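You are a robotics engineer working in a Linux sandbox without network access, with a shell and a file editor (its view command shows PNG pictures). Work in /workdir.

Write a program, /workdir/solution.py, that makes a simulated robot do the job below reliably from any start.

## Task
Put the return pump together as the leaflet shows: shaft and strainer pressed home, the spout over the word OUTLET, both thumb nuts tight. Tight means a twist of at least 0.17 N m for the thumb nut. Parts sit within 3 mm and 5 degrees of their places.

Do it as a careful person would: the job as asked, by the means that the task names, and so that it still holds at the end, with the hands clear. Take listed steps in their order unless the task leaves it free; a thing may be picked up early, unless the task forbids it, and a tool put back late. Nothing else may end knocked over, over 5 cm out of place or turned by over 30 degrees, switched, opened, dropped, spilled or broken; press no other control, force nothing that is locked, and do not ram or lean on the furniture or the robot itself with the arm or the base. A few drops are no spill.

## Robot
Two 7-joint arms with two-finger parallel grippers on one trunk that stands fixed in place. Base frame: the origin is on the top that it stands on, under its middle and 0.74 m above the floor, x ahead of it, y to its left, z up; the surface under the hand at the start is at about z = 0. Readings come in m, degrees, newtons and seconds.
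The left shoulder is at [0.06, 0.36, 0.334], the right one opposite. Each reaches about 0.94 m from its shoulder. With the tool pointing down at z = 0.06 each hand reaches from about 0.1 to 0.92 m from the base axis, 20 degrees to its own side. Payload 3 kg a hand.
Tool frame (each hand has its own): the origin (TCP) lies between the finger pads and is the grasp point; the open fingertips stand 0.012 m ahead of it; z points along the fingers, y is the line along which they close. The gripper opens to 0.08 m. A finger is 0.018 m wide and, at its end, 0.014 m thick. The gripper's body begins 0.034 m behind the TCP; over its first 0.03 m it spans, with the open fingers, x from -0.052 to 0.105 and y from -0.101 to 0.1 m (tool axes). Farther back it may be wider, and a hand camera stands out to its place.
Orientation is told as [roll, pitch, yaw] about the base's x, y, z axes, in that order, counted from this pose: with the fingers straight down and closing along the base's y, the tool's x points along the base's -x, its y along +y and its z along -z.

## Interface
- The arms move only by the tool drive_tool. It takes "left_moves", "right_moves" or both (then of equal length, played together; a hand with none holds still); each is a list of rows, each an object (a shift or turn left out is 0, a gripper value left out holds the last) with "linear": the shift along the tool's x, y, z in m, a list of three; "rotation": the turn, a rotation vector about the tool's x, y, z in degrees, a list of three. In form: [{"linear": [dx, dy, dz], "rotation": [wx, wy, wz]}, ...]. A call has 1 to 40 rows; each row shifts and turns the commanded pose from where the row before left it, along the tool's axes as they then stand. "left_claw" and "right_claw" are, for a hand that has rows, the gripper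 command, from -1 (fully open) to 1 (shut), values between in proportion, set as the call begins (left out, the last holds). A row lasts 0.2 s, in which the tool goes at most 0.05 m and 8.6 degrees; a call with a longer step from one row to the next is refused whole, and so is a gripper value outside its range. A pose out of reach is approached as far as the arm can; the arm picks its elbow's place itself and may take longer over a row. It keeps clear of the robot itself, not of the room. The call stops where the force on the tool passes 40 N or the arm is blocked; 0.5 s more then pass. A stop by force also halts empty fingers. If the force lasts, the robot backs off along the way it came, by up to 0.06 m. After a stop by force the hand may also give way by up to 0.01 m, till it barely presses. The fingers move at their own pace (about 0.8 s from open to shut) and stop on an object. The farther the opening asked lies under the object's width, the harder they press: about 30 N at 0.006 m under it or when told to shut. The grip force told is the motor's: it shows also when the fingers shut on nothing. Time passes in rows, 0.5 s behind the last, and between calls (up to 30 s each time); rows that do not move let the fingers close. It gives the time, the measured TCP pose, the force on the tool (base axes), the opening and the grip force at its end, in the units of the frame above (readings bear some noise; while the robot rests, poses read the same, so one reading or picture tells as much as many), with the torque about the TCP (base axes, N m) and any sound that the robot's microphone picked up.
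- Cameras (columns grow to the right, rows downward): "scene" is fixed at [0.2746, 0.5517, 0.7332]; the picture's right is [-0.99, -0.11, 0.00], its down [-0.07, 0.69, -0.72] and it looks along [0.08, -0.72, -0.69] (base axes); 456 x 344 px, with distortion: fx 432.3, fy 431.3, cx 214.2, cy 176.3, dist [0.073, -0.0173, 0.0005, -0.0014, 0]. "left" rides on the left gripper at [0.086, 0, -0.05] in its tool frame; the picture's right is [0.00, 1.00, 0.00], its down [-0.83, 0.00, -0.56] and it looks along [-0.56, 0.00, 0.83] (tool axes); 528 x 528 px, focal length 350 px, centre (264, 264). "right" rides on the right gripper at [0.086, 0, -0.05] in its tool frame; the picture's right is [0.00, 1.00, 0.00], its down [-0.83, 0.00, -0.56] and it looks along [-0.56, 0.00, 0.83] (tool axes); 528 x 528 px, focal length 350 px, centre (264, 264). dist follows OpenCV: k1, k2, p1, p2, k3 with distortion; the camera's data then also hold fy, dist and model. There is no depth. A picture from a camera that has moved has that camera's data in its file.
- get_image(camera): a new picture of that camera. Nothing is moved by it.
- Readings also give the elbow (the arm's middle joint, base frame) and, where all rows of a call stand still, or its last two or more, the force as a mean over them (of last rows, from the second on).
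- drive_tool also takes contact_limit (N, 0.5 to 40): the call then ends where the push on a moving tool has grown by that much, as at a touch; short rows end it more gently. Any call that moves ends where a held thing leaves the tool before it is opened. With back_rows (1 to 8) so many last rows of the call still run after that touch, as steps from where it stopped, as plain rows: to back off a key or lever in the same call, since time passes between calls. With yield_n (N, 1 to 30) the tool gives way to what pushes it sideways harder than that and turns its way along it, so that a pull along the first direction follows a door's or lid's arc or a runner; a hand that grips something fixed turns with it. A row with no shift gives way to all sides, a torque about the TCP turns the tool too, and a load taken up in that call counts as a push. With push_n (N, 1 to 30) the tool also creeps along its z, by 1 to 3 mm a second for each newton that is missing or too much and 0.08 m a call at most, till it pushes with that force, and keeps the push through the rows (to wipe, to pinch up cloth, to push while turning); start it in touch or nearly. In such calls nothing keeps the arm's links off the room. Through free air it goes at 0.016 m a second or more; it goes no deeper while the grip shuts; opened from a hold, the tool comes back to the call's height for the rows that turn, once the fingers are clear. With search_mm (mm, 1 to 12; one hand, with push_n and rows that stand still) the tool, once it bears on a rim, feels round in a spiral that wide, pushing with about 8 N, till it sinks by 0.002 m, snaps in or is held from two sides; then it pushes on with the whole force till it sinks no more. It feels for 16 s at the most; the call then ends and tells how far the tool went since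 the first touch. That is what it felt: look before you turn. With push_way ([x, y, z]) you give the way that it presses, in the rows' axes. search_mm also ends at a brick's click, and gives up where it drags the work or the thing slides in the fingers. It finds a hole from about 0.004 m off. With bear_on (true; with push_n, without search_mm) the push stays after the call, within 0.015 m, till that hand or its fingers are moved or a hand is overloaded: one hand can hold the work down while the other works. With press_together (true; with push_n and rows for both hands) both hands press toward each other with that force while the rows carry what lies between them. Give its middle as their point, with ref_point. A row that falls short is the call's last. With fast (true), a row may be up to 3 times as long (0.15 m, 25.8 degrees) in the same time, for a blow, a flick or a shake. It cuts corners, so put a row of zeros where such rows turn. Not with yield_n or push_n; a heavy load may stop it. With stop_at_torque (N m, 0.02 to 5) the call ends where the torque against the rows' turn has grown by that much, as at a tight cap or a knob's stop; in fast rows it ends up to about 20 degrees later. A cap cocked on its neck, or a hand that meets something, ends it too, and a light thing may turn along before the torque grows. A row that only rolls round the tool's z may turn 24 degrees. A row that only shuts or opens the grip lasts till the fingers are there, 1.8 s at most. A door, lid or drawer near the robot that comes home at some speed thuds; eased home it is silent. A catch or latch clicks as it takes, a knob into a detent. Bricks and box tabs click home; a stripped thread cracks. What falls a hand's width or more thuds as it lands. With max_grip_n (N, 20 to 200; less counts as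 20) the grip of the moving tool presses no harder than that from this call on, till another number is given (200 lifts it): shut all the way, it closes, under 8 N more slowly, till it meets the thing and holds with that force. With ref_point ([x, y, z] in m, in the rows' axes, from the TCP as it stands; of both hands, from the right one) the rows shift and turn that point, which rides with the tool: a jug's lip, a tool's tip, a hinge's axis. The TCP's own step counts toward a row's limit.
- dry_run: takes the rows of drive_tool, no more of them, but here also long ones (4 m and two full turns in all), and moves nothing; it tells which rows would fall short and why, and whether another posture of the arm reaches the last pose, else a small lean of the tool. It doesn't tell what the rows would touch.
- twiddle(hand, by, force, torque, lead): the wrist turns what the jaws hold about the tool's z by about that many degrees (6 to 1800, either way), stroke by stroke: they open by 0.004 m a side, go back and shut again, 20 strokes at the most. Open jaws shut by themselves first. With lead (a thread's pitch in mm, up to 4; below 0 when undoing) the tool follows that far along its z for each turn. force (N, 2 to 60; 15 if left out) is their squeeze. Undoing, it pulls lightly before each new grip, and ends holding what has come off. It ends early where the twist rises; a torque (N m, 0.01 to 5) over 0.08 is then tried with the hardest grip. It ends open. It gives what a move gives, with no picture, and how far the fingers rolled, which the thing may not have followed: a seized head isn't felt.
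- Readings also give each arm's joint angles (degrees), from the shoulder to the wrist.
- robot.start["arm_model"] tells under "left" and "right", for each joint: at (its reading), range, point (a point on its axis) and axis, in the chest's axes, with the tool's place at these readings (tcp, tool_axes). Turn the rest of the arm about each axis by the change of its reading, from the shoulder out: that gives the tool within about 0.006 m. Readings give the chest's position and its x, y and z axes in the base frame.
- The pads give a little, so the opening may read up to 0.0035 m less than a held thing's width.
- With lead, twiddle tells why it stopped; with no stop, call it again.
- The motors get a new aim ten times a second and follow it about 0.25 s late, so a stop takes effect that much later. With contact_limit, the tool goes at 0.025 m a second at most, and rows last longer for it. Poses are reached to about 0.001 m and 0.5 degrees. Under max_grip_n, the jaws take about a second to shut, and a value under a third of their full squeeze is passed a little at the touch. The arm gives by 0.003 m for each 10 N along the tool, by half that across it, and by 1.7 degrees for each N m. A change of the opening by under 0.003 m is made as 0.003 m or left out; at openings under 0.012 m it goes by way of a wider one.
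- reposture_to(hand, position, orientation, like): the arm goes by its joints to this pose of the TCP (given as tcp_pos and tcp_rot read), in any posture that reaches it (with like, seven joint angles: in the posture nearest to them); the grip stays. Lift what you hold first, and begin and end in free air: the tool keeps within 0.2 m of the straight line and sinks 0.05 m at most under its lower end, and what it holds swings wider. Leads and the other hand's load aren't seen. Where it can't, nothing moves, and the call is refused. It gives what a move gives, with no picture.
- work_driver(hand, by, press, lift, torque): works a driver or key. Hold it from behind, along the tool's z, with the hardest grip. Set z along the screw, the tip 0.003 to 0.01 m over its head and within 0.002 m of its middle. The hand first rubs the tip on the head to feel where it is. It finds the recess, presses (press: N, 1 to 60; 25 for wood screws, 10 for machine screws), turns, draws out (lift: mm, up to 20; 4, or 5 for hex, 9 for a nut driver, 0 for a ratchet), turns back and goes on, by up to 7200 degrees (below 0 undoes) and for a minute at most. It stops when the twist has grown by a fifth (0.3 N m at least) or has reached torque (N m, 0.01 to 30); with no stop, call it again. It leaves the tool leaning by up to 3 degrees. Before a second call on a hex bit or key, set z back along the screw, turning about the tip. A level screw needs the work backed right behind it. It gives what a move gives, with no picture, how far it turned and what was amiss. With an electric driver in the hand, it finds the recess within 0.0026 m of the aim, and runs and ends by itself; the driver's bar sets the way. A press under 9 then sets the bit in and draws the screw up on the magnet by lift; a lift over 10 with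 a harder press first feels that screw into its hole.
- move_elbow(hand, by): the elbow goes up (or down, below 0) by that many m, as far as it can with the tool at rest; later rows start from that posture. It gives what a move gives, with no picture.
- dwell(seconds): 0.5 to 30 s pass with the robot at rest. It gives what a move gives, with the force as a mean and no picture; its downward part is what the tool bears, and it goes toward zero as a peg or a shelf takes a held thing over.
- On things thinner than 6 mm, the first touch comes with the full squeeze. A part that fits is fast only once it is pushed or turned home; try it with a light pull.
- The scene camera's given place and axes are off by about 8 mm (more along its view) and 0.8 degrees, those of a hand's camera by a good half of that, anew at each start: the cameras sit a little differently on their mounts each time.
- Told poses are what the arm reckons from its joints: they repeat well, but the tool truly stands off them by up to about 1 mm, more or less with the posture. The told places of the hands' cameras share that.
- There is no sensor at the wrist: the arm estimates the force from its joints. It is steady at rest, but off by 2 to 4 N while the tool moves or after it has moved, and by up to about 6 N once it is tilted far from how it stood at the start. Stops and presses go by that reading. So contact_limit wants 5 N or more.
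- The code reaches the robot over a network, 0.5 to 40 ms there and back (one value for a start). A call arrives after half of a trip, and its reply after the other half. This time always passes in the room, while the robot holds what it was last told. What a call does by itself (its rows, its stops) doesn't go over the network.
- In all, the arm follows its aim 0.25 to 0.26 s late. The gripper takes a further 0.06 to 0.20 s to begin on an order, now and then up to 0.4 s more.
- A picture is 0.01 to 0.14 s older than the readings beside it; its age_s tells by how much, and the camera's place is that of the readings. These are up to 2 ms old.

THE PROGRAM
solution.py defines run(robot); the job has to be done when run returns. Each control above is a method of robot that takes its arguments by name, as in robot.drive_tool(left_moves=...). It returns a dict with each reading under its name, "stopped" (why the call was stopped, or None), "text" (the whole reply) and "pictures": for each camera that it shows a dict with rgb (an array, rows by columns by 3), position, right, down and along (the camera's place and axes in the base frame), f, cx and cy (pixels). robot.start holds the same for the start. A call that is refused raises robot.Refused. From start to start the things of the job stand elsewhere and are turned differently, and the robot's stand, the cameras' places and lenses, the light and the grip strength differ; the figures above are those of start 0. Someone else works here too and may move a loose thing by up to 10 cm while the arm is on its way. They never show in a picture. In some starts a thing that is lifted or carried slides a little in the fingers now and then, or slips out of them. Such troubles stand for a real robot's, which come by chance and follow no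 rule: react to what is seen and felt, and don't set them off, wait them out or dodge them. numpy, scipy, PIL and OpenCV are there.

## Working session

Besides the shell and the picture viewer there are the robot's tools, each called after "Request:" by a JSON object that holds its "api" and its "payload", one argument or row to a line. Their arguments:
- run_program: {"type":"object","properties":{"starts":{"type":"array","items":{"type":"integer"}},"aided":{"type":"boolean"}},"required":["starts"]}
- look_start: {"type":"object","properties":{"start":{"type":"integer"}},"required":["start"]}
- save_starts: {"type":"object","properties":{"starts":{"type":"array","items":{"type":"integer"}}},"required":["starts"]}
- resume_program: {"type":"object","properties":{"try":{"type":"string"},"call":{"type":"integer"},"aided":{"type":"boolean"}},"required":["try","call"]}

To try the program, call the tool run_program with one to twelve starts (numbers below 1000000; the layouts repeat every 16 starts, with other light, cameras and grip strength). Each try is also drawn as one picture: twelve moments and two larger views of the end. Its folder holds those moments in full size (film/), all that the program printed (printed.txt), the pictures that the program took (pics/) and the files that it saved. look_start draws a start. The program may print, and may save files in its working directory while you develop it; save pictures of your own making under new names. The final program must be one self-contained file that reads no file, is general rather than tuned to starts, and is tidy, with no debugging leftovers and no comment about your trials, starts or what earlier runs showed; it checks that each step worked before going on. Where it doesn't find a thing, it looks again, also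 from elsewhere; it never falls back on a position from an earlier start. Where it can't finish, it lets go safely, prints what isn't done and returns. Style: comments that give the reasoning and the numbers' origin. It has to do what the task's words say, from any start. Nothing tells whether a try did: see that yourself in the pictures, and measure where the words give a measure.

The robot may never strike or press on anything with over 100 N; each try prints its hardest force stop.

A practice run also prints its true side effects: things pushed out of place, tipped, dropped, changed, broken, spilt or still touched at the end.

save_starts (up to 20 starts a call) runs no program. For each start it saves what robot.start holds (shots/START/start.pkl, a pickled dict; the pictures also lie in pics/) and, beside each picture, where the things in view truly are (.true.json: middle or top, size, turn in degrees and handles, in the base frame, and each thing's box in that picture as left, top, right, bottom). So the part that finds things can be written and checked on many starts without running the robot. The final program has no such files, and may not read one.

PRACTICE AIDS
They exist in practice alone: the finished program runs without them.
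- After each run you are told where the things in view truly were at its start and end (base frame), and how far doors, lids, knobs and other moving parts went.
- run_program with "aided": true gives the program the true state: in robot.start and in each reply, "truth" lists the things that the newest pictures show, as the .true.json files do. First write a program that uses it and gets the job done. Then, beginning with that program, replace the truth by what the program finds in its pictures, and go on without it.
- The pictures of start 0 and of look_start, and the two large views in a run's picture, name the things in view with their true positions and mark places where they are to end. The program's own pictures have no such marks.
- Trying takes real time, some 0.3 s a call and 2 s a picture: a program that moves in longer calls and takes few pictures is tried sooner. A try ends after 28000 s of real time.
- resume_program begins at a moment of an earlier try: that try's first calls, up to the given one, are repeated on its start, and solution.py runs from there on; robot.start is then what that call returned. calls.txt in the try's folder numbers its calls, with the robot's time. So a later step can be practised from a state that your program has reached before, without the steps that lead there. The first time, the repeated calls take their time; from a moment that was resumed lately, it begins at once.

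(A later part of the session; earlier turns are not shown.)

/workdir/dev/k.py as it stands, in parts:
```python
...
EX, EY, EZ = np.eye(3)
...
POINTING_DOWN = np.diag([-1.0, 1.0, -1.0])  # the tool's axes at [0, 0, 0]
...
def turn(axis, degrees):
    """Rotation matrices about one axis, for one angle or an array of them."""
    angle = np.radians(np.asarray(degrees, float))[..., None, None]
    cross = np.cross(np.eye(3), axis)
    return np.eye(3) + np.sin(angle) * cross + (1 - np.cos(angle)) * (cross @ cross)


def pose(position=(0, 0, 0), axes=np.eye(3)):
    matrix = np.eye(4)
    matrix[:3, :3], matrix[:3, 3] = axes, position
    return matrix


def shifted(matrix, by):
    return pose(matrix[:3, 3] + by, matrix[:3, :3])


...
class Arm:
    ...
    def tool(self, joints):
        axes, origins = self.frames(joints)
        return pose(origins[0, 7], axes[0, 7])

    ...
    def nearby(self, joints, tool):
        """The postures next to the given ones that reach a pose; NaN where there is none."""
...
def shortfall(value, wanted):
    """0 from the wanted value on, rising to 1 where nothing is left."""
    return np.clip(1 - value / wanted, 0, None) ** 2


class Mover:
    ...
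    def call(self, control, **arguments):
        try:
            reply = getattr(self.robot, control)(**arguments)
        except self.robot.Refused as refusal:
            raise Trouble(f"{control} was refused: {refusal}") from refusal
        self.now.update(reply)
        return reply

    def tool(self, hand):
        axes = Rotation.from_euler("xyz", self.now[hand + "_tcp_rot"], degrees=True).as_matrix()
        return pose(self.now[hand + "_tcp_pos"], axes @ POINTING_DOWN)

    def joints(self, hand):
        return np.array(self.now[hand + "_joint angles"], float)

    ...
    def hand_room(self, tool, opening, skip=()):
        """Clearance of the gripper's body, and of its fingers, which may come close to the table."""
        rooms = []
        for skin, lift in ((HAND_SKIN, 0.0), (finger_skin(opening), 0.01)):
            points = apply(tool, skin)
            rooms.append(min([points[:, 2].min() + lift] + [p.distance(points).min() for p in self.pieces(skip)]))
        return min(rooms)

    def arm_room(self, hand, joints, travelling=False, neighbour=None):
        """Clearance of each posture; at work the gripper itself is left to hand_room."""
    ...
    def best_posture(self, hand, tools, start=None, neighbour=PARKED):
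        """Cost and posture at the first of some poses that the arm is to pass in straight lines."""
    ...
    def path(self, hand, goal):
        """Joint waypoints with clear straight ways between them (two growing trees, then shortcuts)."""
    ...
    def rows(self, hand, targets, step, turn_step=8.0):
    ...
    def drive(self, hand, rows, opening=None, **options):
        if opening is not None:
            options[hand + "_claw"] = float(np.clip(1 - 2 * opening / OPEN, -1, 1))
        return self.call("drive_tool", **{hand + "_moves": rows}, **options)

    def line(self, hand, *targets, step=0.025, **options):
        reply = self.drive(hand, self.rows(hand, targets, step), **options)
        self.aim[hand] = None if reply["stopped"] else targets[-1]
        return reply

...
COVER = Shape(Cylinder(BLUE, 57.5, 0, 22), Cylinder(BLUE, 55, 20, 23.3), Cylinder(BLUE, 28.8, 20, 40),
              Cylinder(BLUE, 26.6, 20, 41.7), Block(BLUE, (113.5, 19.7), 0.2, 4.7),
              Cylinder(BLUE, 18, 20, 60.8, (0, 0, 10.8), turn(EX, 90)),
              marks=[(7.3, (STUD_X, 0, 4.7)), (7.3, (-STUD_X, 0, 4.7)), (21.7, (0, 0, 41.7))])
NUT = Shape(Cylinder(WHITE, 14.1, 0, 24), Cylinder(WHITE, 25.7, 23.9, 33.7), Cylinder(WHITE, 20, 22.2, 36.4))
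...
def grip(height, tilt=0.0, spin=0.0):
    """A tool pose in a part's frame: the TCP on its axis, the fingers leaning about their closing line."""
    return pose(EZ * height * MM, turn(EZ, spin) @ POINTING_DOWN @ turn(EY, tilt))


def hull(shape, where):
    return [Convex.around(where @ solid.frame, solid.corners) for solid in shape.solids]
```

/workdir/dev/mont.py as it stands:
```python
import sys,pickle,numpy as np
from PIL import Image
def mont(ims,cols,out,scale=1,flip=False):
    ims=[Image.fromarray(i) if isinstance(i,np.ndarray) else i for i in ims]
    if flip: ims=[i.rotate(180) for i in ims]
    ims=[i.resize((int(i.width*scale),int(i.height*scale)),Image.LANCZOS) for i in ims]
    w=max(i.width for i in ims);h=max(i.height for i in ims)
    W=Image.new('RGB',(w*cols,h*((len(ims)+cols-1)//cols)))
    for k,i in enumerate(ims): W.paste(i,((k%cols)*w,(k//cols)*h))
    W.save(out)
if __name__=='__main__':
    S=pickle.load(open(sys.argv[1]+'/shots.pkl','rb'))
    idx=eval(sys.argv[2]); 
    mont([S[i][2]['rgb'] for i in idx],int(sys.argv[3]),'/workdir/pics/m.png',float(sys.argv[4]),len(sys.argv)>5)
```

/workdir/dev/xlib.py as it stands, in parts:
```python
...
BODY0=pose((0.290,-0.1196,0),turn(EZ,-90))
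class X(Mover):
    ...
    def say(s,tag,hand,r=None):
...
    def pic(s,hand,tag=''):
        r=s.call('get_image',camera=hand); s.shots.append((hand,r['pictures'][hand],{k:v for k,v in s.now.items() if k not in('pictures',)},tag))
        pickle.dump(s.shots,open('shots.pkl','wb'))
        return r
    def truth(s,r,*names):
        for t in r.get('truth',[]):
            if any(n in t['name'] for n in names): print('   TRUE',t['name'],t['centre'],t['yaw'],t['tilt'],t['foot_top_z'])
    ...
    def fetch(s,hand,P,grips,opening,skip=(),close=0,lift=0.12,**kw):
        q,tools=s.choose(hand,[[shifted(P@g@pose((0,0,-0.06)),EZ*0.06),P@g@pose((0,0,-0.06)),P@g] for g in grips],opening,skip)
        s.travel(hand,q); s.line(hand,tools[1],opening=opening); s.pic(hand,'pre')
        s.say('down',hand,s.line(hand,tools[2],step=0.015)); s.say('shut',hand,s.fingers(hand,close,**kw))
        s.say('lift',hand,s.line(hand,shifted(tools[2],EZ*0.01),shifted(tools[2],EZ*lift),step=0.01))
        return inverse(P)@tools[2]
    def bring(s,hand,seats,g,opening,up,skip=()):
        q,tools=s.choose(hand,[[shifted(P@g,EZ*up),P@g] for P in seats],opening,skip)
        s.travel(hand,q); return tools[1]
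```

```bash
cd /workdir; cat src/d_shapes.py src/e_view.py src/f_parts.py
```

```text
# ------------------------------------------------------------------ shapes, for finding things by their outlines
# A tone weighs log red, green and blue so that a material stands out from what is around it.
# Only differences across an edge are used, so the light and a camera's colour cast drop out.
WHITE, BLACK, BLUE, ORANGE, WOOD = range(5)
TONES = np.array([[1.2, 1.2, 1.2], [-0.7, -0.7, -0.7], [-1.6, 0, 1.6], [2.2, -2.2, 0], [3.5, 0, -3.5]])
NO_TONE = -1


def circle(radius, z, spacing):
    """Points and tangents of a circle about the z axis."""
    count = max(16, int(2 * np.pi * radius / spacing))
    axes = turn(EZ, np.arange(count) * 360 / count)
    return axes[:, :, 0] * radius + EZ * z, axes[:, :, 1]


def segment(a, b, spacing):
    """Points and tangents of a straight edge, short of its corners."""
    count = max(2, int(length(b - a) / spacing))
    return np.linspace(a, b, count + 2)[1:-1], np.tile(unit(b - a), (count, 1))


def slab(eye, rays, low, high):
    """Where rays enter and leave the space between two parallel planes."""
    rays = np.where(np.abs(rays) < 1e-12, 1e-12, rays)
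    a, b = (low - eye) / rays, (high - eye) / rays
    return np.minimum(a, b), np.maximum(a, b)


class Cylinder:
    """A cylinder about the z axis of its frame; sizes in mm."""

    def __init__(self, tone, diameter, bottom, top, at=(0, 0, 0), axes=np.eye(3)):
        self.tone, self.frame = tone, pose(np.array(at) * MM, axes)
        self.radius, self.bottom, self.top = diameter * MM / 2, bottom * MM, top * MM
        self.corners = np.vstack([circle(self.radius, z, 1)[0] for z in (self.bottom, self.top)])

    def edges(self, eye, spacing):
        lines = [circle(self.radius, z, spacing) for z in (self.bottom, self.top)]
        if length(eye[:2]) > self.radius:
            for side in (1, -1):
                grazed = heading(eye) + side * np.degrees(np.arccos(self.radius / length(eye[:2])))
                foot = turn(EZ, grazed) @ EX * self.radius
                lines.append(segment(foot + EZ * self.bottom, foot + EZ * self.top, spacing))
        return lines

    def hit(self, eye, rays):
        a, b = (rays[:, :2] ** 2).sum(1) + 1e-18, rays[:, :2] @ eye[:2]
        square = b * b - a * (eye[:2] @ eye[:2] - self.radius ** 2)
        root = np.sqrt(np.maximum(square, 0))
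        enter, leave = slab(eye[2], rays[:, 2], self.bottom, self.top)
        enter, leave = np.maximum(enter, (-b - root) / a), np.minimum(leave, (-b + root) / a)
        return np.where((square > 0) & (enter < leave), enter, np.inf)


class Block:
    """A box; sizes in mm."""

    def __init__(self, tone, size, bottom, top, at=(0, 0, 0), axes=np.eye(3)):
        self.tone, self.frame = tone, pose(np.array(at) * MM, axes)
        self.low = np.array([-size[0] / 2, -size[1] / 2, bottom]) * MM
        self.high = np.array([size[0] / 2, size[1] / 2, top]) * MM
        self.corners = np.array(list(itertools.product(*zip(self.low, self.high))))

    def edges(self, eye, spacing):
        return [segment(a, b, spacing) for a, b in itertools.combinations(self.corners, 2) if (a != b).sum() == 1]

    def hit(self, eye, rays):
        enter, leave = slab(eye, rays, self.low, self.high)
        return np.where(enter.max(1) < leave.min(1), enter.max(1), np.inf)


class Torus:
    """A ring of round section about the z axis; sizes in mm."""

    def __init__(self, tone, diameter, thickness, z=0):
        self.tone, self.frame = tone, pose((0, 0, z * MM))
        self.radius, self.tube = diameter * MM / 2, thickness * MM / 2
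        self.corners = np.vstack([circle(self.radius + self.tube, z, 1)[0] for z in (-self.tube, self.tube)])

    def edges(self, eye, spacing):
        core, tangents = circle(self.radius, 0, spacing)
        sideways = unit(np.cross(tangents, core - eye)) * self.tube
        return [(core + sideways, tangents), (core - sideways, tangents)]

    def hit(self, eye, rays):
        core = circle(self.radius, 0, self.tube / 2)[0] - eye
        along = rays @ core.T
        return np.where((core ** 2).sum(1) - along ** 2 < self.tube ** 2, along, np.inf).min(1)


class Shape:
    """Solids, and marks: the rims of holes and steps, which show within one material."""

    def __init__(self, *solids, marks=()):
        self.solids, self.marks = list(solids), list(marks)
        self.corners = np.vstack([apply(solid.frame, solid.corners) for solid in solids])
        self.middle = (self.corners.min(0) + self.corners.max(0)) / 2

    def first_hit(self, eye, points):
        """Distance and tone of what the eye sees towards each point."""
        rays = unit(points - eye)
        hits = np.array([solid.hit(apply(inverse(solid.frame), eye), rays @ solid.frame[:3, :3])
                         for solid in self.solids])
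        tones = np.array([solid.tone for solid in self.solids])[hits.argmin(0)]
        return hits.min(0), np.where(np.isfinite(hits.min(0)), tones, NO_TONE)

    def outline(self, eye, spacing):
        """Visible edge points, the direction out of the material at each, and that material's tone."""
        points, tangents, tones = [], [], []
        for solid in self.solids:
            for line, along in solid.edges(apply(inverse(solid.frame), eye), spacing):
                points.append(apply(solid.frame, line))
                tangents.append(along @ solid.frame[:3, :3].T)
                tones.append(np.full(len(line), solid.tone))
        for diameter, centre in self.marks:
            line, along = circle(diameter * MM / 2, 0, spacing)
            points.append(line + np.array(centre) * MM)
            tangents.append(along)
            tones.append(np.full(len(line), NO_TONE))
        points, tones = np.vstack(points), np.concatenate(tones)
        outward = unit(np.cross(np.vstack(tangents), points - eye))
        # Look just past each edge on both sides: it shows where its own material ends there.
        distance = length(points - eye)
        far_a, tone_a = self.first_hit(eye, points + 0.15 * MM * outward)
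        far_b, tone_b = self.first_hit(eye, points - 0.15 * MM * outward)
        in_front = np.maximum(far_a, far_b) > distance - 1.0 * MM
        shows = (tones == NO_TONE) | ((tone_a != tone_b) & ((tone_a == tones) | (tone_b == tones)))
        outward = np.where((tone_a == tones)[:, None], -outward, outward)
        keep = in_front & shows
        return points[keep], outward[keep], tones[keep]


def joined(*placed):
    """One shape out of (shape, pose) pairs; marks need the poses to be upright."""
    solids, marks = [], []
    for shape, where in placed:
        for solid in shape.solids:
            solids.append(copy.copy(solid))
            solids[-1].frame = where @ solid.frame
        marks += [(diameter, apply(where, np.array(centre) * MM) / MM) for diameter, centre in shape.marks]
    return Shape(*solids, marks=marks)


# ------------------------------------------------------------------ pictures
# Where a hand's camera is meant to sit; its axes are the picture's right, down and the line of sight.
CAMERA_ON_TOOL = pose((0.086, 0, -0.05), turn(EY, -34.3) @ turn(EZ, 90))


def viewpoint(target, distance, azimuth, elevation):
    """The tool pose whose camera looks at a target, towards that azimuth and that far below level."""
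    along, right = turn(EZ, azimuth) @ turn(EY, elevation) @ EX, turn(EZ, azimuth) @ EY
    eye = pose(np.asarray(target) - distance * along, np.c_[right, np.cross(along, right), along])
    return eye @ inverse(CAMERA_ON_TOOL)


class Mount:
    """How far a hand's camera truly sits off its told place; all its pictures share this."""

    def __init__(self):
        self.error = np.eye(4)
        self.known = False


class View:
    """A hand camera's picture, with what is known to be in the way."""

    def __init__(self, picture, mount, tool, opening, balls):
        left, _, right = np.linalg.svd(np.c_[picture["right"], picture["down"], picture["along"]])
        self.told, self.mount, self.tool = pose(picture["position"], left @ right), mount, tool
        self.focal, self.centre = picture["f"], np.array([picture["cx"], picture["cy"]]) - 0.5
        self.rgb = cv2.GaussianBlur(np.asarray(picture["rgb"], np.float32), (0, 0), 0.6)
        self.log = np.log(self.rgb + 6)  # the offset keeps the grain of dark areas from counting
        self.size = self.rgb.shape[0]
        self.fingers = [apply(tool, points) for points in np.split(finger_skin(opening), 2)]
        self.balls = balls

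    @property
    def eye(self):
        return self.told @ self.mount.error

    def project(self, points):
        local = apply(inverse(self.eye), points)
        return local[..., :2] / np.maximum(local[..., 2:], 0.01) * self.focal + self.centre

    def pixel_size(self, point):
        return max(apply(inverse(self.eye), point)[2], 0.01) / self.focal

    def onto_level(self, pixels, z):
        """Where the rays through some pixels meet a level plane."""
        flat = (np.asarray(pixels, float) - self.centre) / self.focal
        rays = np.concatenate([flat, np.ones_like(flat[..., :1])], -1) @ self.eye[:3, :3].T
        return self.eye[:3, 3] + rays * (z - self.eye[2, 3]) / np.minimum(rays[..., 2:], -0.05)

    def sample(self, image, pixels):
        """Values of an image between its pixels."""
        flat = np.asarray(pixels, np.float32).reshape(-1, 1, 2)
        values = [cv2.remap(image, flat[k:k + 30000], None, cv2.INTER_LINEAR, borderMode=cv2.BORDER_REPLICATE)
                  for k in range(0, len(flat), 30000)]
        return np.concatenate(values or [[]]).reshape(pixels.shape[:-1] + image.shape[2:])

    def free(self, blockers=(), within=np.inf):
        """1 where no finger hides the picture, nor an arm or other blocker nearer than a distance."""
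        mask = np.zeros((self.size, self.size), np.float32)
        mask[2:-2, 2:-2] = 1
        for points in self.fingers + [p for p in self.balls + list(blockers)
                                      if length(p - self.eye[:3, 3]).min() < within]:
            ahead = points[apply(inverse(self.eye), points)[:, 2] > 0.02]
            if len(ahead) > 2:
                cv2.fillConvexPoly(mask, cv2.convexHull(self.project(ahead).round().astype(np.int32)), 0)
        return cv2.erode(mask, np.ones((3, 3)), iterations=2 if self.mount.known else 4)

    def outline(self, shape, where, spacing):
        """A shape's edges here: points in space, pixels, outward normals in the picture, and tones."""
        spacing = spacing * self.pixel_size(apply(where, shape.middle))
        points, outward, tones = shape.outline(apply(inverse(where), self.eye[:3, 3]), spacing)
        points, outward = apply(where, points), outward @ where[:3, :3].T
        pixels = self.project(points)
        along = self.project(points + MM * np.cross(outward, unit(points - self.eye[:3, 3]))) - pixels
        normals = unit(along[:, ::-1] * (1, -1))
        normals *= np.sign((normals * (self.project(points + MM * outward) - pixels)).sum(1))[:, None]
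        return points, pixels, normals, tones

    def contrast(self, pixels, normals, tones, inside=1.3, outside=2.0):
        """From -1 to 1: how plainly each material ends at these pixels."""
        step = self.sample(self.log, pixels - inside * normals) - self.sample(self.log, pixels + outside * normals)
        return np.clip((step * TONES[tones]).sum(-1), -1, 1)

    def edges_near(self, pixels, normals, tones, reach):
        """The offset along each normal to the likeliest edge, and how much to trust it."""
        offsets = np.arange(-reach - 2, reach + 2.1, 0.5)
        line = pixels[:, None] + offsets[:, None] * normals[:, None]
        along = normals[:, None, ::-1] * (1, -1)
        colour = sum(self.sample(self.rgb, line + k * along) for k in (-1.2, 0, 1.2)) / 3
        slope = length(colour[:, 2:] - colour[:, :-2])
        before, peak, after = slope[:, 2:-4], slope[:, 3:-3], slope[:, 4:-2]
        step = np.log((colour[:, :-8] + 6) / (colour[:, 8:] + 6))
        agrees = np.clip((step * TONES[tones][:, None]).sum(-1), 0, 1)
        # White parts have shaded sides that may be darker than the background; marks go either way.
        agrees = np.maximum(agrees, np.where(tones == WHITE, 0.25, 0)[:, None])
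        agrees[tones == NO_TONE] = 0.7
        trust = ((peak >= before) & (peak > after)) * agrees * peak ** 2 / (peak ** 2 + 9 ** 2)
        offsets = offsets[4:-4]
        rows, best = np.arange(len(pixels)), (trust * np.exp(-0.7 * (offsets / reach) ** 2)).argmax(1)
        before, peak, after = before[rows, best], peak[rows, best], after[rows, best]
        fraction = np.clip((after - before) / np.maximum(2 * (2 * peak - before - after), 1e-6), -0.5, 0.5)
        return offsets[best] + 0.5 * fraction, trust[rows, best]


def fit(shape, where, views, spread, blockers=(), reaches=(6, 4, 3, 2, 2), axes=np.eye(3), mount=None):
    """Move a shape until its outline lies on the edges in some pictures.

    spread: how far it may be off, as three shifts (m) and three turns (degrees) along the given axes.
    mount: a camera mount whose error is found along with it.
    Returns the pose and the share of its visible outline that has an edge under it.
    """
    # The mounts are told to be off by about 5 mm and half a degree.
    spread = np.r_[spread, np.array([0.005] * 3 + [0.5] * 3) * (mount is not None)]
    spread = np.maximum(spread, 1e-7) * np.tile([1, 1, 1] + [np.pi / 180] * 3, 2)
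    middle = apply(where, shape.middle)
    masks = [view.free(blockers, length(middle - view.eye[:3, 3])) for view in views]
    moved, support = np.zeros(12), 0.0
    for reach in reaches:
        slopes, offsets, trusts = [], [], []
        middle = apply(where, shape.middle)
        for view, mask in zip(views, masks):
            points, pixels, normals, tones = view.outline(shape, where, 3.0)
            seen = view.sample(mask, pixels) > 0.99
            if seen.sum() < 12:
                continue
            points, pixels, normals, tones = points[seen], pixels[seen], normals[seen], tones[seen]
            offset, trust = view.edges_near(pixels, normals, tones, reach)
            # How far each edge moves in the picture as the shape, or the camera, shifts and turns.
            local = apply(inverse(view.eye), points)
            pull = np.c_[normals, -(normals * local[:, :2]).sum(1) / local[:, 2]] * view.focal / local[:, 2:]
            world = pull @ view.eye[:3, :3].T
            camera = -np.c_[pull, np.cross(local, pull)] * (view.mount is mount)
            slopes.append(np.c_[world @ axes, np.cross(points - middle, world) @ axes, camera])
            offsets.append(offset)
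            trusts.append(trust)
        if not slopes:
            return where, 0.0
        slopes, offsets, trusts = np.vstack(slopes) * spread, np.concatenate(offsets), np.concatenate(trusts)
        step = np.zeros(12)
        for tolerance in np.geomspace(reach, max(0.6, reach / 4), 6):
            # Neighbouring edge points share their errors, so each counts as good to 2 px only.
            weights = trusts / (1 + ((offsets - slopes @ step) / tolerance) ** 2) ** 2 / 2 ** 2
            step = np.linalg.solve((slopes.T * weights) @ slopes + np.eye(12), slopes.T @ (weights * offsets) - moved)
        support = np.mean((trusts > 0.12) & (np.abs(offsets - slopes @ step) < 1.2))
        moved += step
        step = step * spread
        about = pose(middle + axes @ step[:3], from_rotvec(np.degrees(axes @ step[3:6])))
        where = about @ pose(-middle) @ where
        if mount is not None:
            mount.error = mount.error @ pose(step[6:9], from_rotvec(np.degrees(step[9:])))
    return where, support


def match(shape, where, views, masks, shifts):
    """How well a shape's outline is borne out at each of some shifts, and how much of it is in view."""
    total, count = np.zeros(len(shifts)), np.zeros(len(shifts))
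    for view, mask in zip(views, masks):
        points, _, normals, tones = view.outline(shape, where, 4.0)
        toned = tones != NO_TONE
        if toned.any():
            pixels = view.project(points[toned] + shifts[:, None])
            seen = view.sample(mask, pixels)
            total += (seen * view.contrast(pixels, normals[toned], tones[toned])).mean(1)
            count += seen.mean(1)
    return total / np.maximum(count, 0.8), count


# ------------------------------------------------------------------ the things of the job
# Sizes are in mm, measured in close pictures from several sides. A part's z axis points up once it
# is fitted, and its origin is the middle of its lower end. The word OUTLET is on the body's -y side.
DECK, COLLAR_TOP, STUD_TOP, STUD_X = 83.5, 90.0, 101.5, 46.0
BODY = Shape(Block(WOOD, (175.5, 123.2), 0, 10.4), Block(BLACK, (107.2, 77.1), 10.4, DECK),
             Block(BLACK, (114.4, 77.1), 10.4, 80.3), Block(BLACK, (107.2, 82.5), 10.4, 80.3),
             Cylinder(BLACK, 47.1, 80, COLLAR_TOP),
             *[Cylinder(WHITE, 5.9, 80, STUD_TOP, (side * STUD_X, 0, 0)) for side in (1, -1)],
             marks=[(47.1, (0, 0, COLLAR_TOP)), (41.2, (0, 0, COLLAR_TOP)), (27, (0, 0, DECK))])
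# The board that the shaft stands on, in a socket, and the ring lies on, across two rails.
HOLDER = Shape(Block(WOOD, (169.4, 79.4), 0, 9.9), Cylinder(WOOD, 20, 9, 28.5, (-57.7, 0, 0)),
               *[Block(WOOD, (75, 5), 9, 18.9, (35, side * 15, 0)) for side in (1, -1)])
SHAFT_ON_HOLDER, RING_ON_HOLDER = pose((-0.0577, 0, 0.0099)), pose((0.035, 0, 0.0189))

SHAFT = Shape(Cylinder(WHITE, 6, 0, 82))
IMPELLER = Shape(Cylinder(BLACK, 25.2, 0, 43.6), Cylinder(WHITE, 37.6, 43.6, 46), Cylinder(WHITE, 38, 60.6, 62),
                 Cylinder(WHITE, 12.5, 46, 65), marks=[(22, (0, 0, 62)), (6.7, (0, 0, 65))])
RING = Shape(Torus(ORANGE, 52.2, 4.25, 2.1))
COVER = Shape(Cylinder(BLUE, 57.5, 0, 22), Cylinder(BLUE, 55, 20, 23.3), Cylinder(BLUE, 28.8, 20, 40),
              Cylinder(BLUE, 26.6, 20, 41.7), Block(BLUE, (113.5, 19.7), 0.2, 4.7),
              Cylinder(BLUE, 18, 20, 60.8, (0, 0, 10.8), turn(EX, 90)),
              marks=[(7.3, (STUD_X, 0, 4.7)), (7.3, (-STUD_X, 0, 4.7)), (21.7, (0, 0, 41.7))])
NUT = Shape(Cylinder(WHITE, 14.1, 0, 24), Cylinder(WHITE, 25.7, 23.9, 33.7), Cylinder(WHITE, 20, 22.2, 36.4))
STRAINER = Shape(Cylinder(BLACK, 35.5, 0, 43.4))


def grip(height, tilt=0.0, spin=0.0):
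    """A tool pose in a part's frame: the TCP on its axis, the fingers leaning about their closing line."""
    return pose(EZ * height * MM, turn(EZ, spin) @ POINTING_DOWN @ turn(EY, tilt))


def hull(shape, where):
    return [Convex.around(where @ solid.frame, solid.corners) for solid in shape.solids]
```

```bash
cd /workdir; cat dev/xlib.py; cat dev/x3.py; cat dev/x.sh dev/build.sh dev/show.py dev/util.py
```

```text
# ---- dev experiment helpers
import pickle,time
np.set_printoptions(suppress=True,linewidth=170,precision=4)
SPH=unit(np.array([n for n in itertools.product((-1,0,1),repeat=3) if any(n)],float))
BODY0=pose((0.290,-0.1196,0),turn(EZ,-90))
class X(Mover):
    def __init__(s,robot):
        st=pickle.load(open('/workdir/shots/0/start.pkl','rb'))
        class R: pass
        r=R(); r.start={**st,**robot.start}; super().__init__(r); s.robot=robot
        s.shots=[]; s.n=0
        s.obstacles['body']=hull(BODY,BODY0)
        s.obstacles['leaflet']=[Convex.box(pose((0.577,-0.037,0),turn(EZ,-106)),(-0.21,-0.1,0),(0.21,0.1,0.265))]
    def call(s,control,**a):
        r=super().call(control,**a); s.n+=1; return r
    def say(s,tag,hand,r=None):
        T=s.tool(hand); print(s.n,tag,(T[:3,3]*1000).round(1),np.array(s.now[hand+'_tcp_rot']),'F',s.force(hand),'gap',s.gap(hand),s.now[hand+'_grasp_force'],'stop',r and r['stopped'] and r['stopped'][:90])
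        if r: print('      ',[l for l in r['text'].split('\n') if not l.startswith(('left','right','chest','time','stopped'))],s.now[hand+'_torque'])
    def pic(s,hand,tag=''):
        r=s.call('get_image',camera=hand); s.shots.append((hand,r['pictures'][hand],{k:v for k,v in s.now.items() if k not in('pictures',)},tag))
        pickle.dump(s.shots,open('shots.pkl','wb'))
        return r
    def truth(s,r,*names):
        for t in r.get('truth',[]):
            if any(n in t['name'] for n in names): print('   TRUE',t['name'],t['centre'],t['yaw'],t['tilt'],t['foot_top_z'])
    def observe(s,hand,target,dist,azs,el):
        c=[(s.best_posture(hand,[viewpoint(target,dist,az,el)],neighbour=s.joints(other(hand))),az) for az in azs]
        (cost,q),az=min(c,key=lambda x:x[0][0]); print('observe',az,cost); s.travel(hand,q)
    def choose(s,hand,options,opening,skip=()):
        best=(np.inf,None,None)
        for tools in options:
            room=s.hand_room(tools[-1],opening,skip)
            if room<0.002: continue
            c,q=s.best_posture(hand,tools)
            c+=3*shortfall(room,0.02)
            if c<best[0]: best=(c,q,tools)
        print('choose',best[0],best[1]); return best[1],best[2]
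    def steps(s,hand,way,n,limit=35,name=None):
        for k in range(n):
            r=s.drive(hand,[{'linear':(s.tool(hand)[:3,:3].T@way).tolist()}]+[{'linear':[0,0,0]}]*3)
            print(s.n,'step',(s.tool(hand)[:3,3]*1000).round(1),'F',s.force(hand),'gap',s.gap(hand),r['stopped'],[l for l in r['text'].split('\n') if not l.startswith(('left','right','chest','time','stopped'))])
            if r['stopped'] or abs(s.force(hand)[2])>limit: break
    def fetch(s,hand,P,grips,opening,skip=(),close=0,lift=0.12,**kw):
        q,tools=s.choose(hand,[[shifted(P@g@pose((0,0,-0.06)),EZ*0.06),P@g@pose((0,0,-0.06)),P@g] for g in grips],opening,skip)
        s.travel(hand,q); s.line(hand,tools[1],opening=opening); s.pic(hand,'pre')
        s.say('down',hand,s.line(hand,tools[2],step=0.015)); s.say('shut',hand,s.fingers(hand,close,**kw))
        s.say('lift',hand,s.line(hand,shifted(tools[2],EZ*0.01),shifted(tools[2],EZ*lift),step=0.01))
        return inverse(P)@tools[2]
    def bring(s,hand,seats,g,opening,up,skip=()):
        q,tools=s.choose(hand,[[shifted(P@g,EZ*up),P@g] for P in seats],opening,skip)
        s.travel(hand,q); return tools[1]
def run(robot):
    m=X(robot); W,O='left','right'
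    m.obstacles['cover']=hull(COVER,BODY0@pose((0,0,0.088)))
    m.line(O,shifted(m.tool(O),EZ*0.08)); m.park(O)
    N=BODY0@pose((-0.046,0,0.093))
    q,tools=m.choose(W,[[shifted(N@grip(33,0,sp),EZ*0.06),N@grip(33,0,sp-50),N@grip(33,0,sp+50),N@grip(33,0,sp)] for sp in (0,180)],0.036)
    m.travel(W,q); m.line(W,tools[0],opening=0.034); T=tools[-1]; m.line(W,T,step=0.005)
    at=lambda a:T@pose(axes=turn(EZ,a)); Z=[{'linear':[0,0,0]}]
    for k in range(7):
        m.drive(W,Z*3,0.034); m.line(W,at(-45)); m.say('shut',W,m.fingers(W,0)); out=[]
        for j in range(9):
            r=m.drive(W,[{'rotation':[0,0,5]}]*2+Z*2); out.append((round(m.now[W+'_tcp_rot'][2],1),m.now[W+'_torque'][2])+(('HEARD',r['heard']) if 'heard' in r else ()))
            if abs(m.now[W+'_torque'][2])>0.6: break
        m.aim[W]=at(-45+10*(j+1)); print(out); m.say('end',W); m.truth(m.pic(W,'s'),'nut','cover')
        if j<8: break
cd /workdir; cat src/[a-y]_*.py > dev/k.py; cat dev/k.py dev/xlib.py dev/$1.py > solution.py; python -c "import solution"
cd /workdir; cat src/[a-y]_*.py > dev/k.py; cat src/*.py > solution.py
import sys,pickle,numpy as np,cv2
from mont import mont
S=pickle.load(open('/workdir/runs/'+sys.argv[1]+'/shots.pkl','rb'))
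idx=eval(sys.argv[2]) if len(sys.argv)>2 and sys.argv[2]!='all' else range(len(S))
ims=[]
for i in idx:
    h,p,now,tag=S[i]; im=(255*(p['rgb']/255.)**0.65).astype(np.uint8)
    if p['down'][2]>0: im=im[::-1,::-1]
    if len(sys.argv)>4 and tag in ('','obs'):
        k=int(sys.argv[4]); im=cv2.resize(im[264-k:264+k,264-k:264+k],(528,528),interpolation=cv2.INTER_CUBIC)
    im=im.copy(); cv2.putText(im,f'{i} {h} {tag}',(5,20),0,0.6,(255,255,0),2); ims.append(im)
c=int(sys.argv[3]) if len(sys.argv)>3 else 4
mont(ims,c,'/workdir/pics/m.png',min(1,1600/528/c))
import sys,pickle,json,glob,time
from k import *
from mont import mont
np.set_printoptions(suppress=True,linewidth=170)
ST=pickle.load(open('/workdir/shots/0/start.pkl','rb'))
ARMS={h:Arm(h,ST) for h in HANDS}
SPH=unit(np.array([n for n in itertools.product((-1,0,1),repeat=3) if any(n)],float))
def mkview(s,mounts):
    h,p,now=s[:3]
    T=pose(now[h+'_tcp_pos'],Rotation.from_euler('xyz',now[h+'_tcp_rot'],degrees=True).as_matrix()@POINTING_DOWN)
    balls=[c+1.05*r*SPH for a in HANDS for c,r,l in zip(ARMS[a].balls(np.array(now[a+'_joint angles']))[0],BALL_RADIUS,BALL_LINK) if a!=h or l<=3]
    v=View(p,mounts[h],T,now[h+'_finger_gap'],balls); v.raw=p['rgb']; v.hand=h; return v
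def draw(v,items,zoom=3,half=None,gamma=0.7,reach=2):
    c=v.project(apply(items[0][1],items[0][0].middle)); pts=v.project(apply(items[0][1],items[0][0].corners))
    half=half or int(abs(pts-c).max())+8; zoom=zoom if zoom<20 else zoom/(2*half)
    M=np.array([[zoom,0,(half-c[0])*zoom],[0,zoom,(half-c[1])*zoom]]); n=int(2*half*zoom)
    im=cv2.warpAffine((255*(v.raw/255.)**gamma).astype(np.uint8),M,(n,n),flags=cv2.INTER_CUBIC)
    for sh,T in items:
        P,px,N,t=v.outline(sh,T,3.0)
        if not len(P): continue
        o,w=v.edges_near(px,N,t,reach)
        for p,a,b in zip(px@M[:,:2].T+M[:,2],o,w):
            cv2.circle(im,(int(p[0]*16),int(p[1]*16)),14,(0,255,0) if b>0.12 and abs(a)<0.7 else (255,0,0),-1,cv2.LINE_AA,4)
    return im
def plane(v,o,ex,ey,xr,yr,ppm=6,gamma=0.55,grid=10):
    import vz
    class C: pass
    c=C(); c.proj=v.project; c.rgb=v.raw
    return vz.plane(c,o,ex,ey,xr,yr,ppm,gamma,grid)
def cost(sh,T,views,blockers=()):
    tot=n=0
    for v in views:
        if not hasattr(v,'m'): v.m=v.free(blockers,0.3)
        P,px,N,t=v.outline(sh,T,2.5); s=v.sample(v.m,px)>0.99
        if s.sum()<5: continue
        o,w=v.edges_near(px[s],N[s],t[s],2); tot+=(w*np.exp(-0.5*(o/0.6)**2)).sum(); n+=len(w)
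    return -tot/n
def tune(make,p,T,views,spread,rounds=3,mount=None,step=0.35):
    p=dict(p)
    for r in range(rounds):
        for v in views:
            if not hasattr(v,'told0'): v.told0=v.told.copy()
            v.told=v.told0.copy()
        T,s=fit(make(p),T,views,spread,mount=mount)
        for v in views:
            U,_=fit(make(p),T,[v],[.0006]*3+[0,0,0],reaches=(3,2,2)); v.told=shifted(v.told,(T-U)[:3,3])
        for k in p:
            d=np.array([-2,-1,0,1,2])*step; c=[cost(make({**p,k:p[k]+x}),T,views) for x in d]
            a=np.polyfit(d,c,2); p[k]=round(float(p[k]+(np.clip(-a[1]/2/a[0],d[0],d[-1]) if a[0]>0 else d[np.argmin(c)])),2)
        print(round(s,3),round(cost(make(p),T,views),3),p,(T[:3,3]*1000).round(2),rotvec(T[:3,:3]).round(2))
    return p,T
```

View /workdir/start0/pics/000_scene.png

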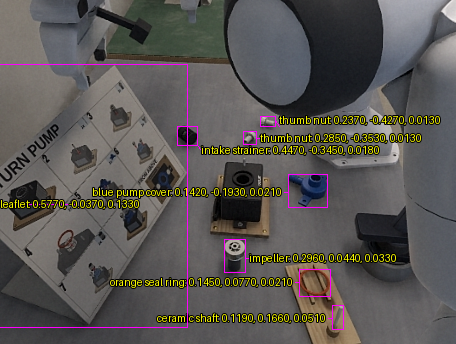

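```bash
cd /workdir; cat > dev/x4.py <<'EOF'
def run(robot):
    m=X(robot); W='left'; Z=[{'linear':[0,0,0]}]
    m.obstacles['cover']=hull(COVER,BODY0@pose((0,0,0.088)))
    m.drive(W,Z*3,0.034); m.line(W,shifted(m.tool(W),EZ*0.1))
    m.obstacles['nut1']=hull(NUT,BODY0@pose((-0.046,0,0.093)))
    A=pose((0.29315,-0.33648,0.0126),turn(EZ,62)@turn(EY,-90))
    N=BODY0@pose((0.046,0,0.099))
    res=[]
    for t in (45,60,75,90):
      for sg,sp in ((1,0),(-1,180)):
        g=grip(29,sg*t,sp)@pose((0,0,-0.003))
        T=A@g; room=m.hand_room(T,0.042)
        c1,q=m.best_posture(W,[shifted(T@pose((0,0,-0.06)),EZ*0.06),T@pose((0,0,-0.06)),T]) if room>0.002 else (np.inf,None)
        for yaw in range(0,360,30):
            U=N@pose(axes=turn(EZ,yaw))@g; r2=m.hand_room(U,0.036)
            if r2<0.002 or c1>9: continue
            c2,q2=m.best_posture(W,[shifted(U,EZ*0.07),U],start=q)
            res.append((c1+c2+3*shortfall(r2,0.015),t,sg,sp,yaw,c1,c2,room,r2))
    res.sort(); [print(np.round(r,3)) for r in res[:8]]
    _,t,sg,sp,yaw=res[0][:5]
    g=m.fetch(W,A,[grip(29,sg*t,sp)@pose((0,0,-0.003))],0.042,lift=0.16)
    m.truth(m.pic(W,'held'),'nut')
    T=m.bring(W,[N@pose(axes=turn(EZ,yaw))],g,0.036,0.07)
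    m.line(W,shifted(T,EZ*0.012),step=0.01); m.say('hover',W)
    m.truth(m.pic(W,'hover'),'nut','cover'); print('N',N[:3,3])
EOF
sh dev/x.sh x4
```

```text
(no output)
```

Request:
{"api": "resume_program", "payload": {
  "try": "029_start0",
  "call": 317,
  "aided": true
}}

```text
start 0: the program crashed; ended at 573 s after 4 calls; force stops 0; side effects: none; picture: runs/030_start0/film.png
truly, at the start (base frame, m): impeller middle [0.296, 0.044, 0.033], turned -42.0 degrees; orange seal ring middle [0.145, 0.077, 0.021], turned -74.0 degrees; blue pump cover middle [0.142, -0.193, 0.021], turned 61.0 degrees; ceramic shaft middle [0.119, 0.166, 0.051], turned -74.0 degrees; thumb nut middle [0.285, -0.353, 0.013], turned 62.0 degrees; thumb nut middle [0.237, -0.427, 0.013], turned 158.0 degrees; intake strainer middle [0.447, -0.345, 0.018], turned 138.0 degrees; leaflet middle [0.577, -0.037, 0.133], turned -106.0 degrees
truly, at the end (base frame, m): orange seal ring middle [0.291, -0.12, 0.086], turned -180.0 degrees; blue pump cover middle [0.274, -0.121, 0.109], turned -91.0 degrees; thumb nut middle [0.285, -0.353, 0.013], turned 62.0 degrees; thumb nut middle [0.29, -0.074, 0.111], turned 141.0 degrees; intake strainer middle [0.447, -0.345, 0.018], turned 138.0 degrees
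[    inf  90.     -1.    180.      0.      1.146     inf   0.014   0.01 ]
[    inf  90.     -1.    180.    330.      1.146     inf   0.014   0.008]
[   inf 90.     1.     0.     0.     5.602    inf  0.014  0.013]
[    inf  90.      1.      0.    330.      5.602     inf   0.014   0.008]
choose 1.4531263365584906 [ 76.2254  50.439   -4.5885  71.0138   4.139   58.7039 -46.8535]
Traceback (most recent call last):
  File "solution.py", line 280, in call
    reply = getattr(self.robot, control)(**arguments)
Refused: it found no way there; nothing moved

The above exception was the direct cause of the following exception:

Traceback (most recent call last):
  File "solution.py", line 876, in run
    g=m.fetch(W,A,[grip(29,sg*t,sp)@pose((0,0,-0.003))],0.042,lift=0.16)
  File "solution.py", line 849, in fetch
    s.travel(hand,q); s.line(hand,tools[1],opening=opening); s.pic(hand,'pre')
    ~~~~~~~~^^^^^^^^
  File "solution.py", line 412, in travel
    reply = self.call("reposture_to", hand=hand, position=tool[:3, 3].tolist(),
  File "solution.py", line 819, in call
    r=super().call(control,**a); s.n+=1; return r
  File "solution.py", line 282, in call
    raise Trouble(f"{control} was refused: {refusal}") from refusal
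<run_path>.Trouble: reposture_to was refused: it found no way there; nothing moved
```

View /workdir/runs/030_start0/film.png

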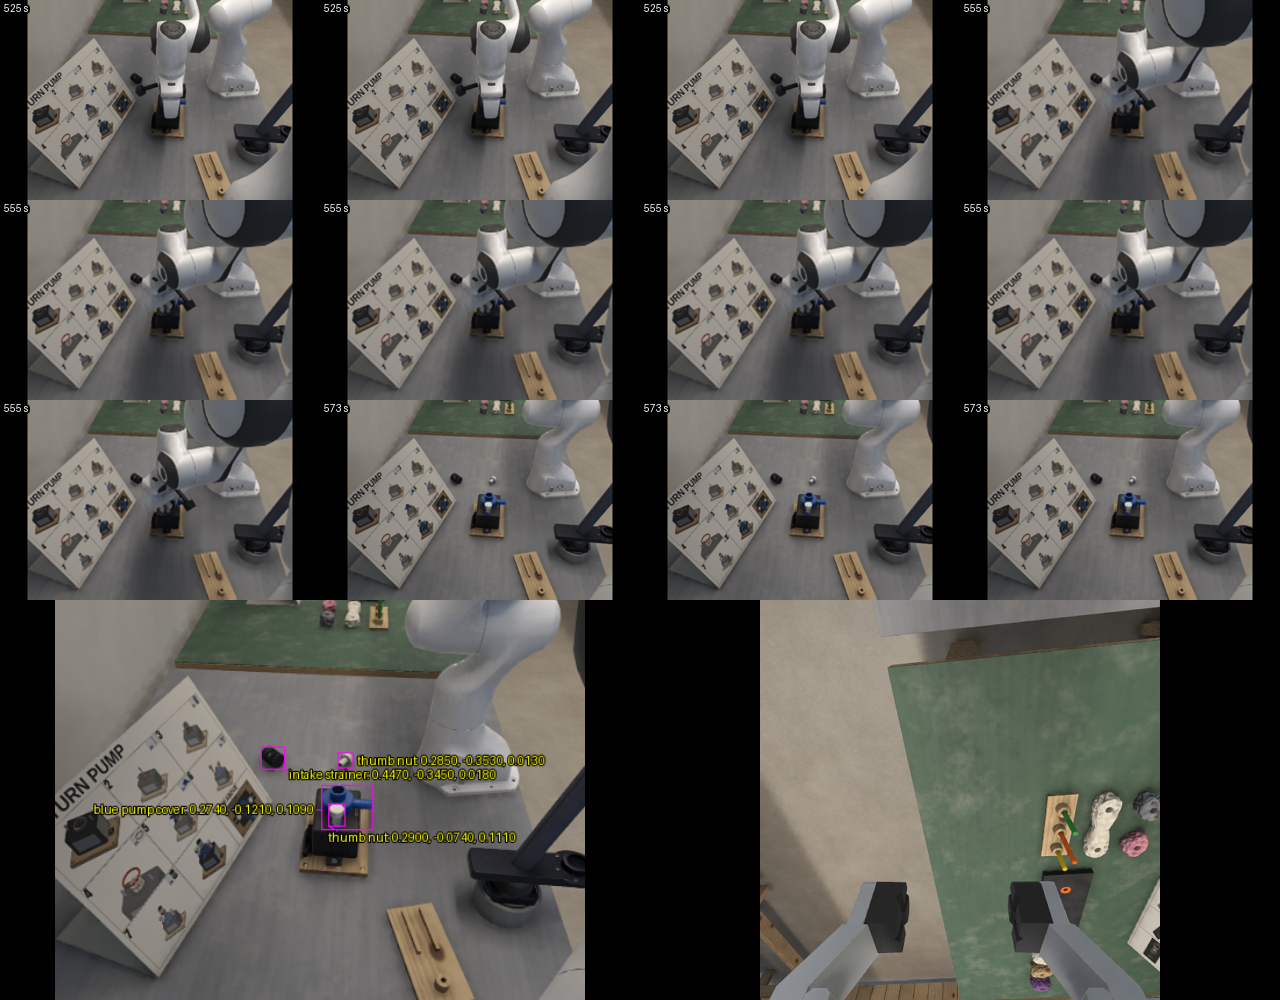

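```bash
cd /workdir/dev; cat > t4.py <<'EOF'
from util import *
exec(open('xlib.py').read())
S=pickle.load(open('/workdir/runs/029_start0/shots.pkl','rb'))
now=S[0][2]
class R: start=now
m=X(R()); W='left'
m.obstacles['cover']=hull(COVER,BODY0@pose((0,0,0.088)))
m.obstacles['nut1']=hull(NUT,BODY0@pose((-0.046,0,0.093)))
print(m.joints(W),m.joints('right'))
T=shifted(m.tool(W),EZ*0.1); q=m.arms[W].nearby(m.joints(W),T)[0]; print(q)
m.now['left_joint angles']=q
goal=np.array([ 76.2254,50.439,-4.5885,71.0138,4.139,58.7039,-46.8535])
way=np.linspace(q,goal,20); print(m.arm_room(W,way,True))
for p in m.path(W,goal): print(p, m.arms[W].tool(p)[:3,3])
EOF
python t4.py
```

```text
[ 29.7  13.4  30.9 139.  -13.8  30.2 -63. ] [-91.9 -15.   -2.8 124.9  -0.8  70.3   0.7]
[ 22.5803  -1.4565  39.5436 136.98     1.1934  44.179  -73.7416]
[0.065  0.0559 0.0485 0.0434 0.0372 0.0299 0.0248 0.0251 0.0249 0.0248 0.036  0.0346 0.0325 0.0314 0.0314 0.0412 0.041  0.035  0.03   0.0261]
[ 40.3649  -4.0779  -0.8882  85.6617   4.5829  71.5779 -66.9225] [ 0.5144 -0.0313  0.6484]
[ 76.2254  50.439   -4.5885  71.0138   4.139   58.7039 -46.8535] [ 0.2795 -0.3621  0.1356]
```

```bash
cd /workdir; cat > dev/x4.py <<'EOF'
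def run(robot):
    m=X(robot); W='left'; Z=[{'linear':[0,0,0]}]
    m.obstacles['cover']=hull(COVER,BODY0@pose((0,0,0.088)))
    goal=np.array([ 76.2254,50.439,-4.5885,71.0138,4.139,58.7039,-46.8535])
    arm=m.arms[W]; T=arm.tool(goal); print(m.joints(W),m.joints('right'))
    r=m.call('dry_run',left_moves=m.rows(W,[T],0.03)); print(r['text'])
    q0=m.joints(W)
    def go(q):
        tool=arm.tool(q); a=Rotation.from_matrix(tool[:3,:3]@POINTING_DOWN).as_euler('xyz',degrees=True)
        try:
            r=m.call('reposture_to',hand=W,position=tool[:3,3].tolist(),orientation=a.tolist(),like=q.tolist()); print('ok',tool[:3,3],m.arm_room(W,q[None],True),m.joints(W)-q); return True
        except Trouble as t: print('REF',tool[:3,3],m.arm_room(W,q[None],True),t); return False
    for s in (0.5,0.7,0.8,0.9,0.95,1.0):
        go(q0+(goal-q0)*s)
    r=m.call('dry_run',left_moves=m.rows(W,[T,shifted(T,-EZ*0.11)],0.01)); print(r['text'])
    m.pic(W); m.call('get_image',camera='scene')
EOF
sh dev/x.sh x4
```

```text
(no output)
```

Request:
{"api": "resume_program", "payload": {
  "try": "030_start0",
  "call": 320,
  "aided": true
}}

```text
start 0: the program ran to its end; ended at 578 s after 10 calls; force stops 0; side effects: none; picture: runs/031_start0/film.png
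truly, at the start (base frame, m): impeller middle [0.296, 0.044, 0.033], turned -42.0 degrees; orange seal ring middle [0.145, 0.077, 0.021], turned -74.0 degrees; blue pump cover middle [0.142, -0.193, 0.021], turned 61.0 degrees; ceramic shaft middle [0.119, 0.166, 0.051], turned -74.0 degrees; thumb nut middle [0.285, -0.353, 0.013], turned 62.0 degrees; thumb nut middle [0.237, -0.427, 0.013], turned 158.0 degrees; intake strainer middle [0.447, -0.345, 0.018], turned 138.0 degrees; leaflet middle [0.577, -0.037, 0.133], turned -106.0 degrees
truly, at the end (base frame, m): blue pump cover middle [0.274, -0.121, 0.109], turned -91.0 degrees; thumb nut middle [0.285, -0.353, 0.013], turned 62.0 degrees; thumb nut middle [0.29, -0.074, 0.111], turned 141.0 degrees; intake strainer middle [0.447, -0.345, 0.018], turned 138.0 degrees; leaflet middle [0.577, -0.037, 0.133], turned -106.0 degrees
[ 39.4  -3.8  -0.2  85.4   4.8  71.8 -67. ] [-91.8 -15.   -2.9 124.9  -0.8  70.3   0.8]
left hand would fall short: row 22 (row 22: the arm would meet the other arm; short by 0.03 m and 1.0 degrees; no clear posture reaches the last pose from here; it does with the tool turned by [-14.0, -4.0, 0.0] degrees about the base axes)
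ok [ 0.4596 -0.2471  0.4146] [0.1297] [-3.0127 -0.0195  3.7942  0.0931 -1.3695 -0.1519  0.6268]
ok [ 0.3983 -0.3105  0.3063] [0.0602] [-1.4778  0.1327  1.872  -0.2297 -1.0373  0.1673  0.2974]
ok [ 0.3614 -0.3341  0.2501] [0.0257] [-2.4603 -0.1912  3.5108  0.209  -2.3712 -0.2231  1.1828]
REF [ 0.3216 -0.3514  0.1931] [0.0414] reposture_to was refused: it found no way there; nothing moved
REF [ 0.3008 -0.3576  0.1644] [0.0292] reposture_to was refused: it found no way there; nothing moved
REF [ 0.2795 -0.3621  0.1356] [0.0261] reposture_to was refused: it found no way there; nothing moved
left hand would fall short: row 14, 15 (row 14: the arm would meet the other arm; short by 0.01 m and 0.0 degrees; another posture of the arm reaches the last pose)
```

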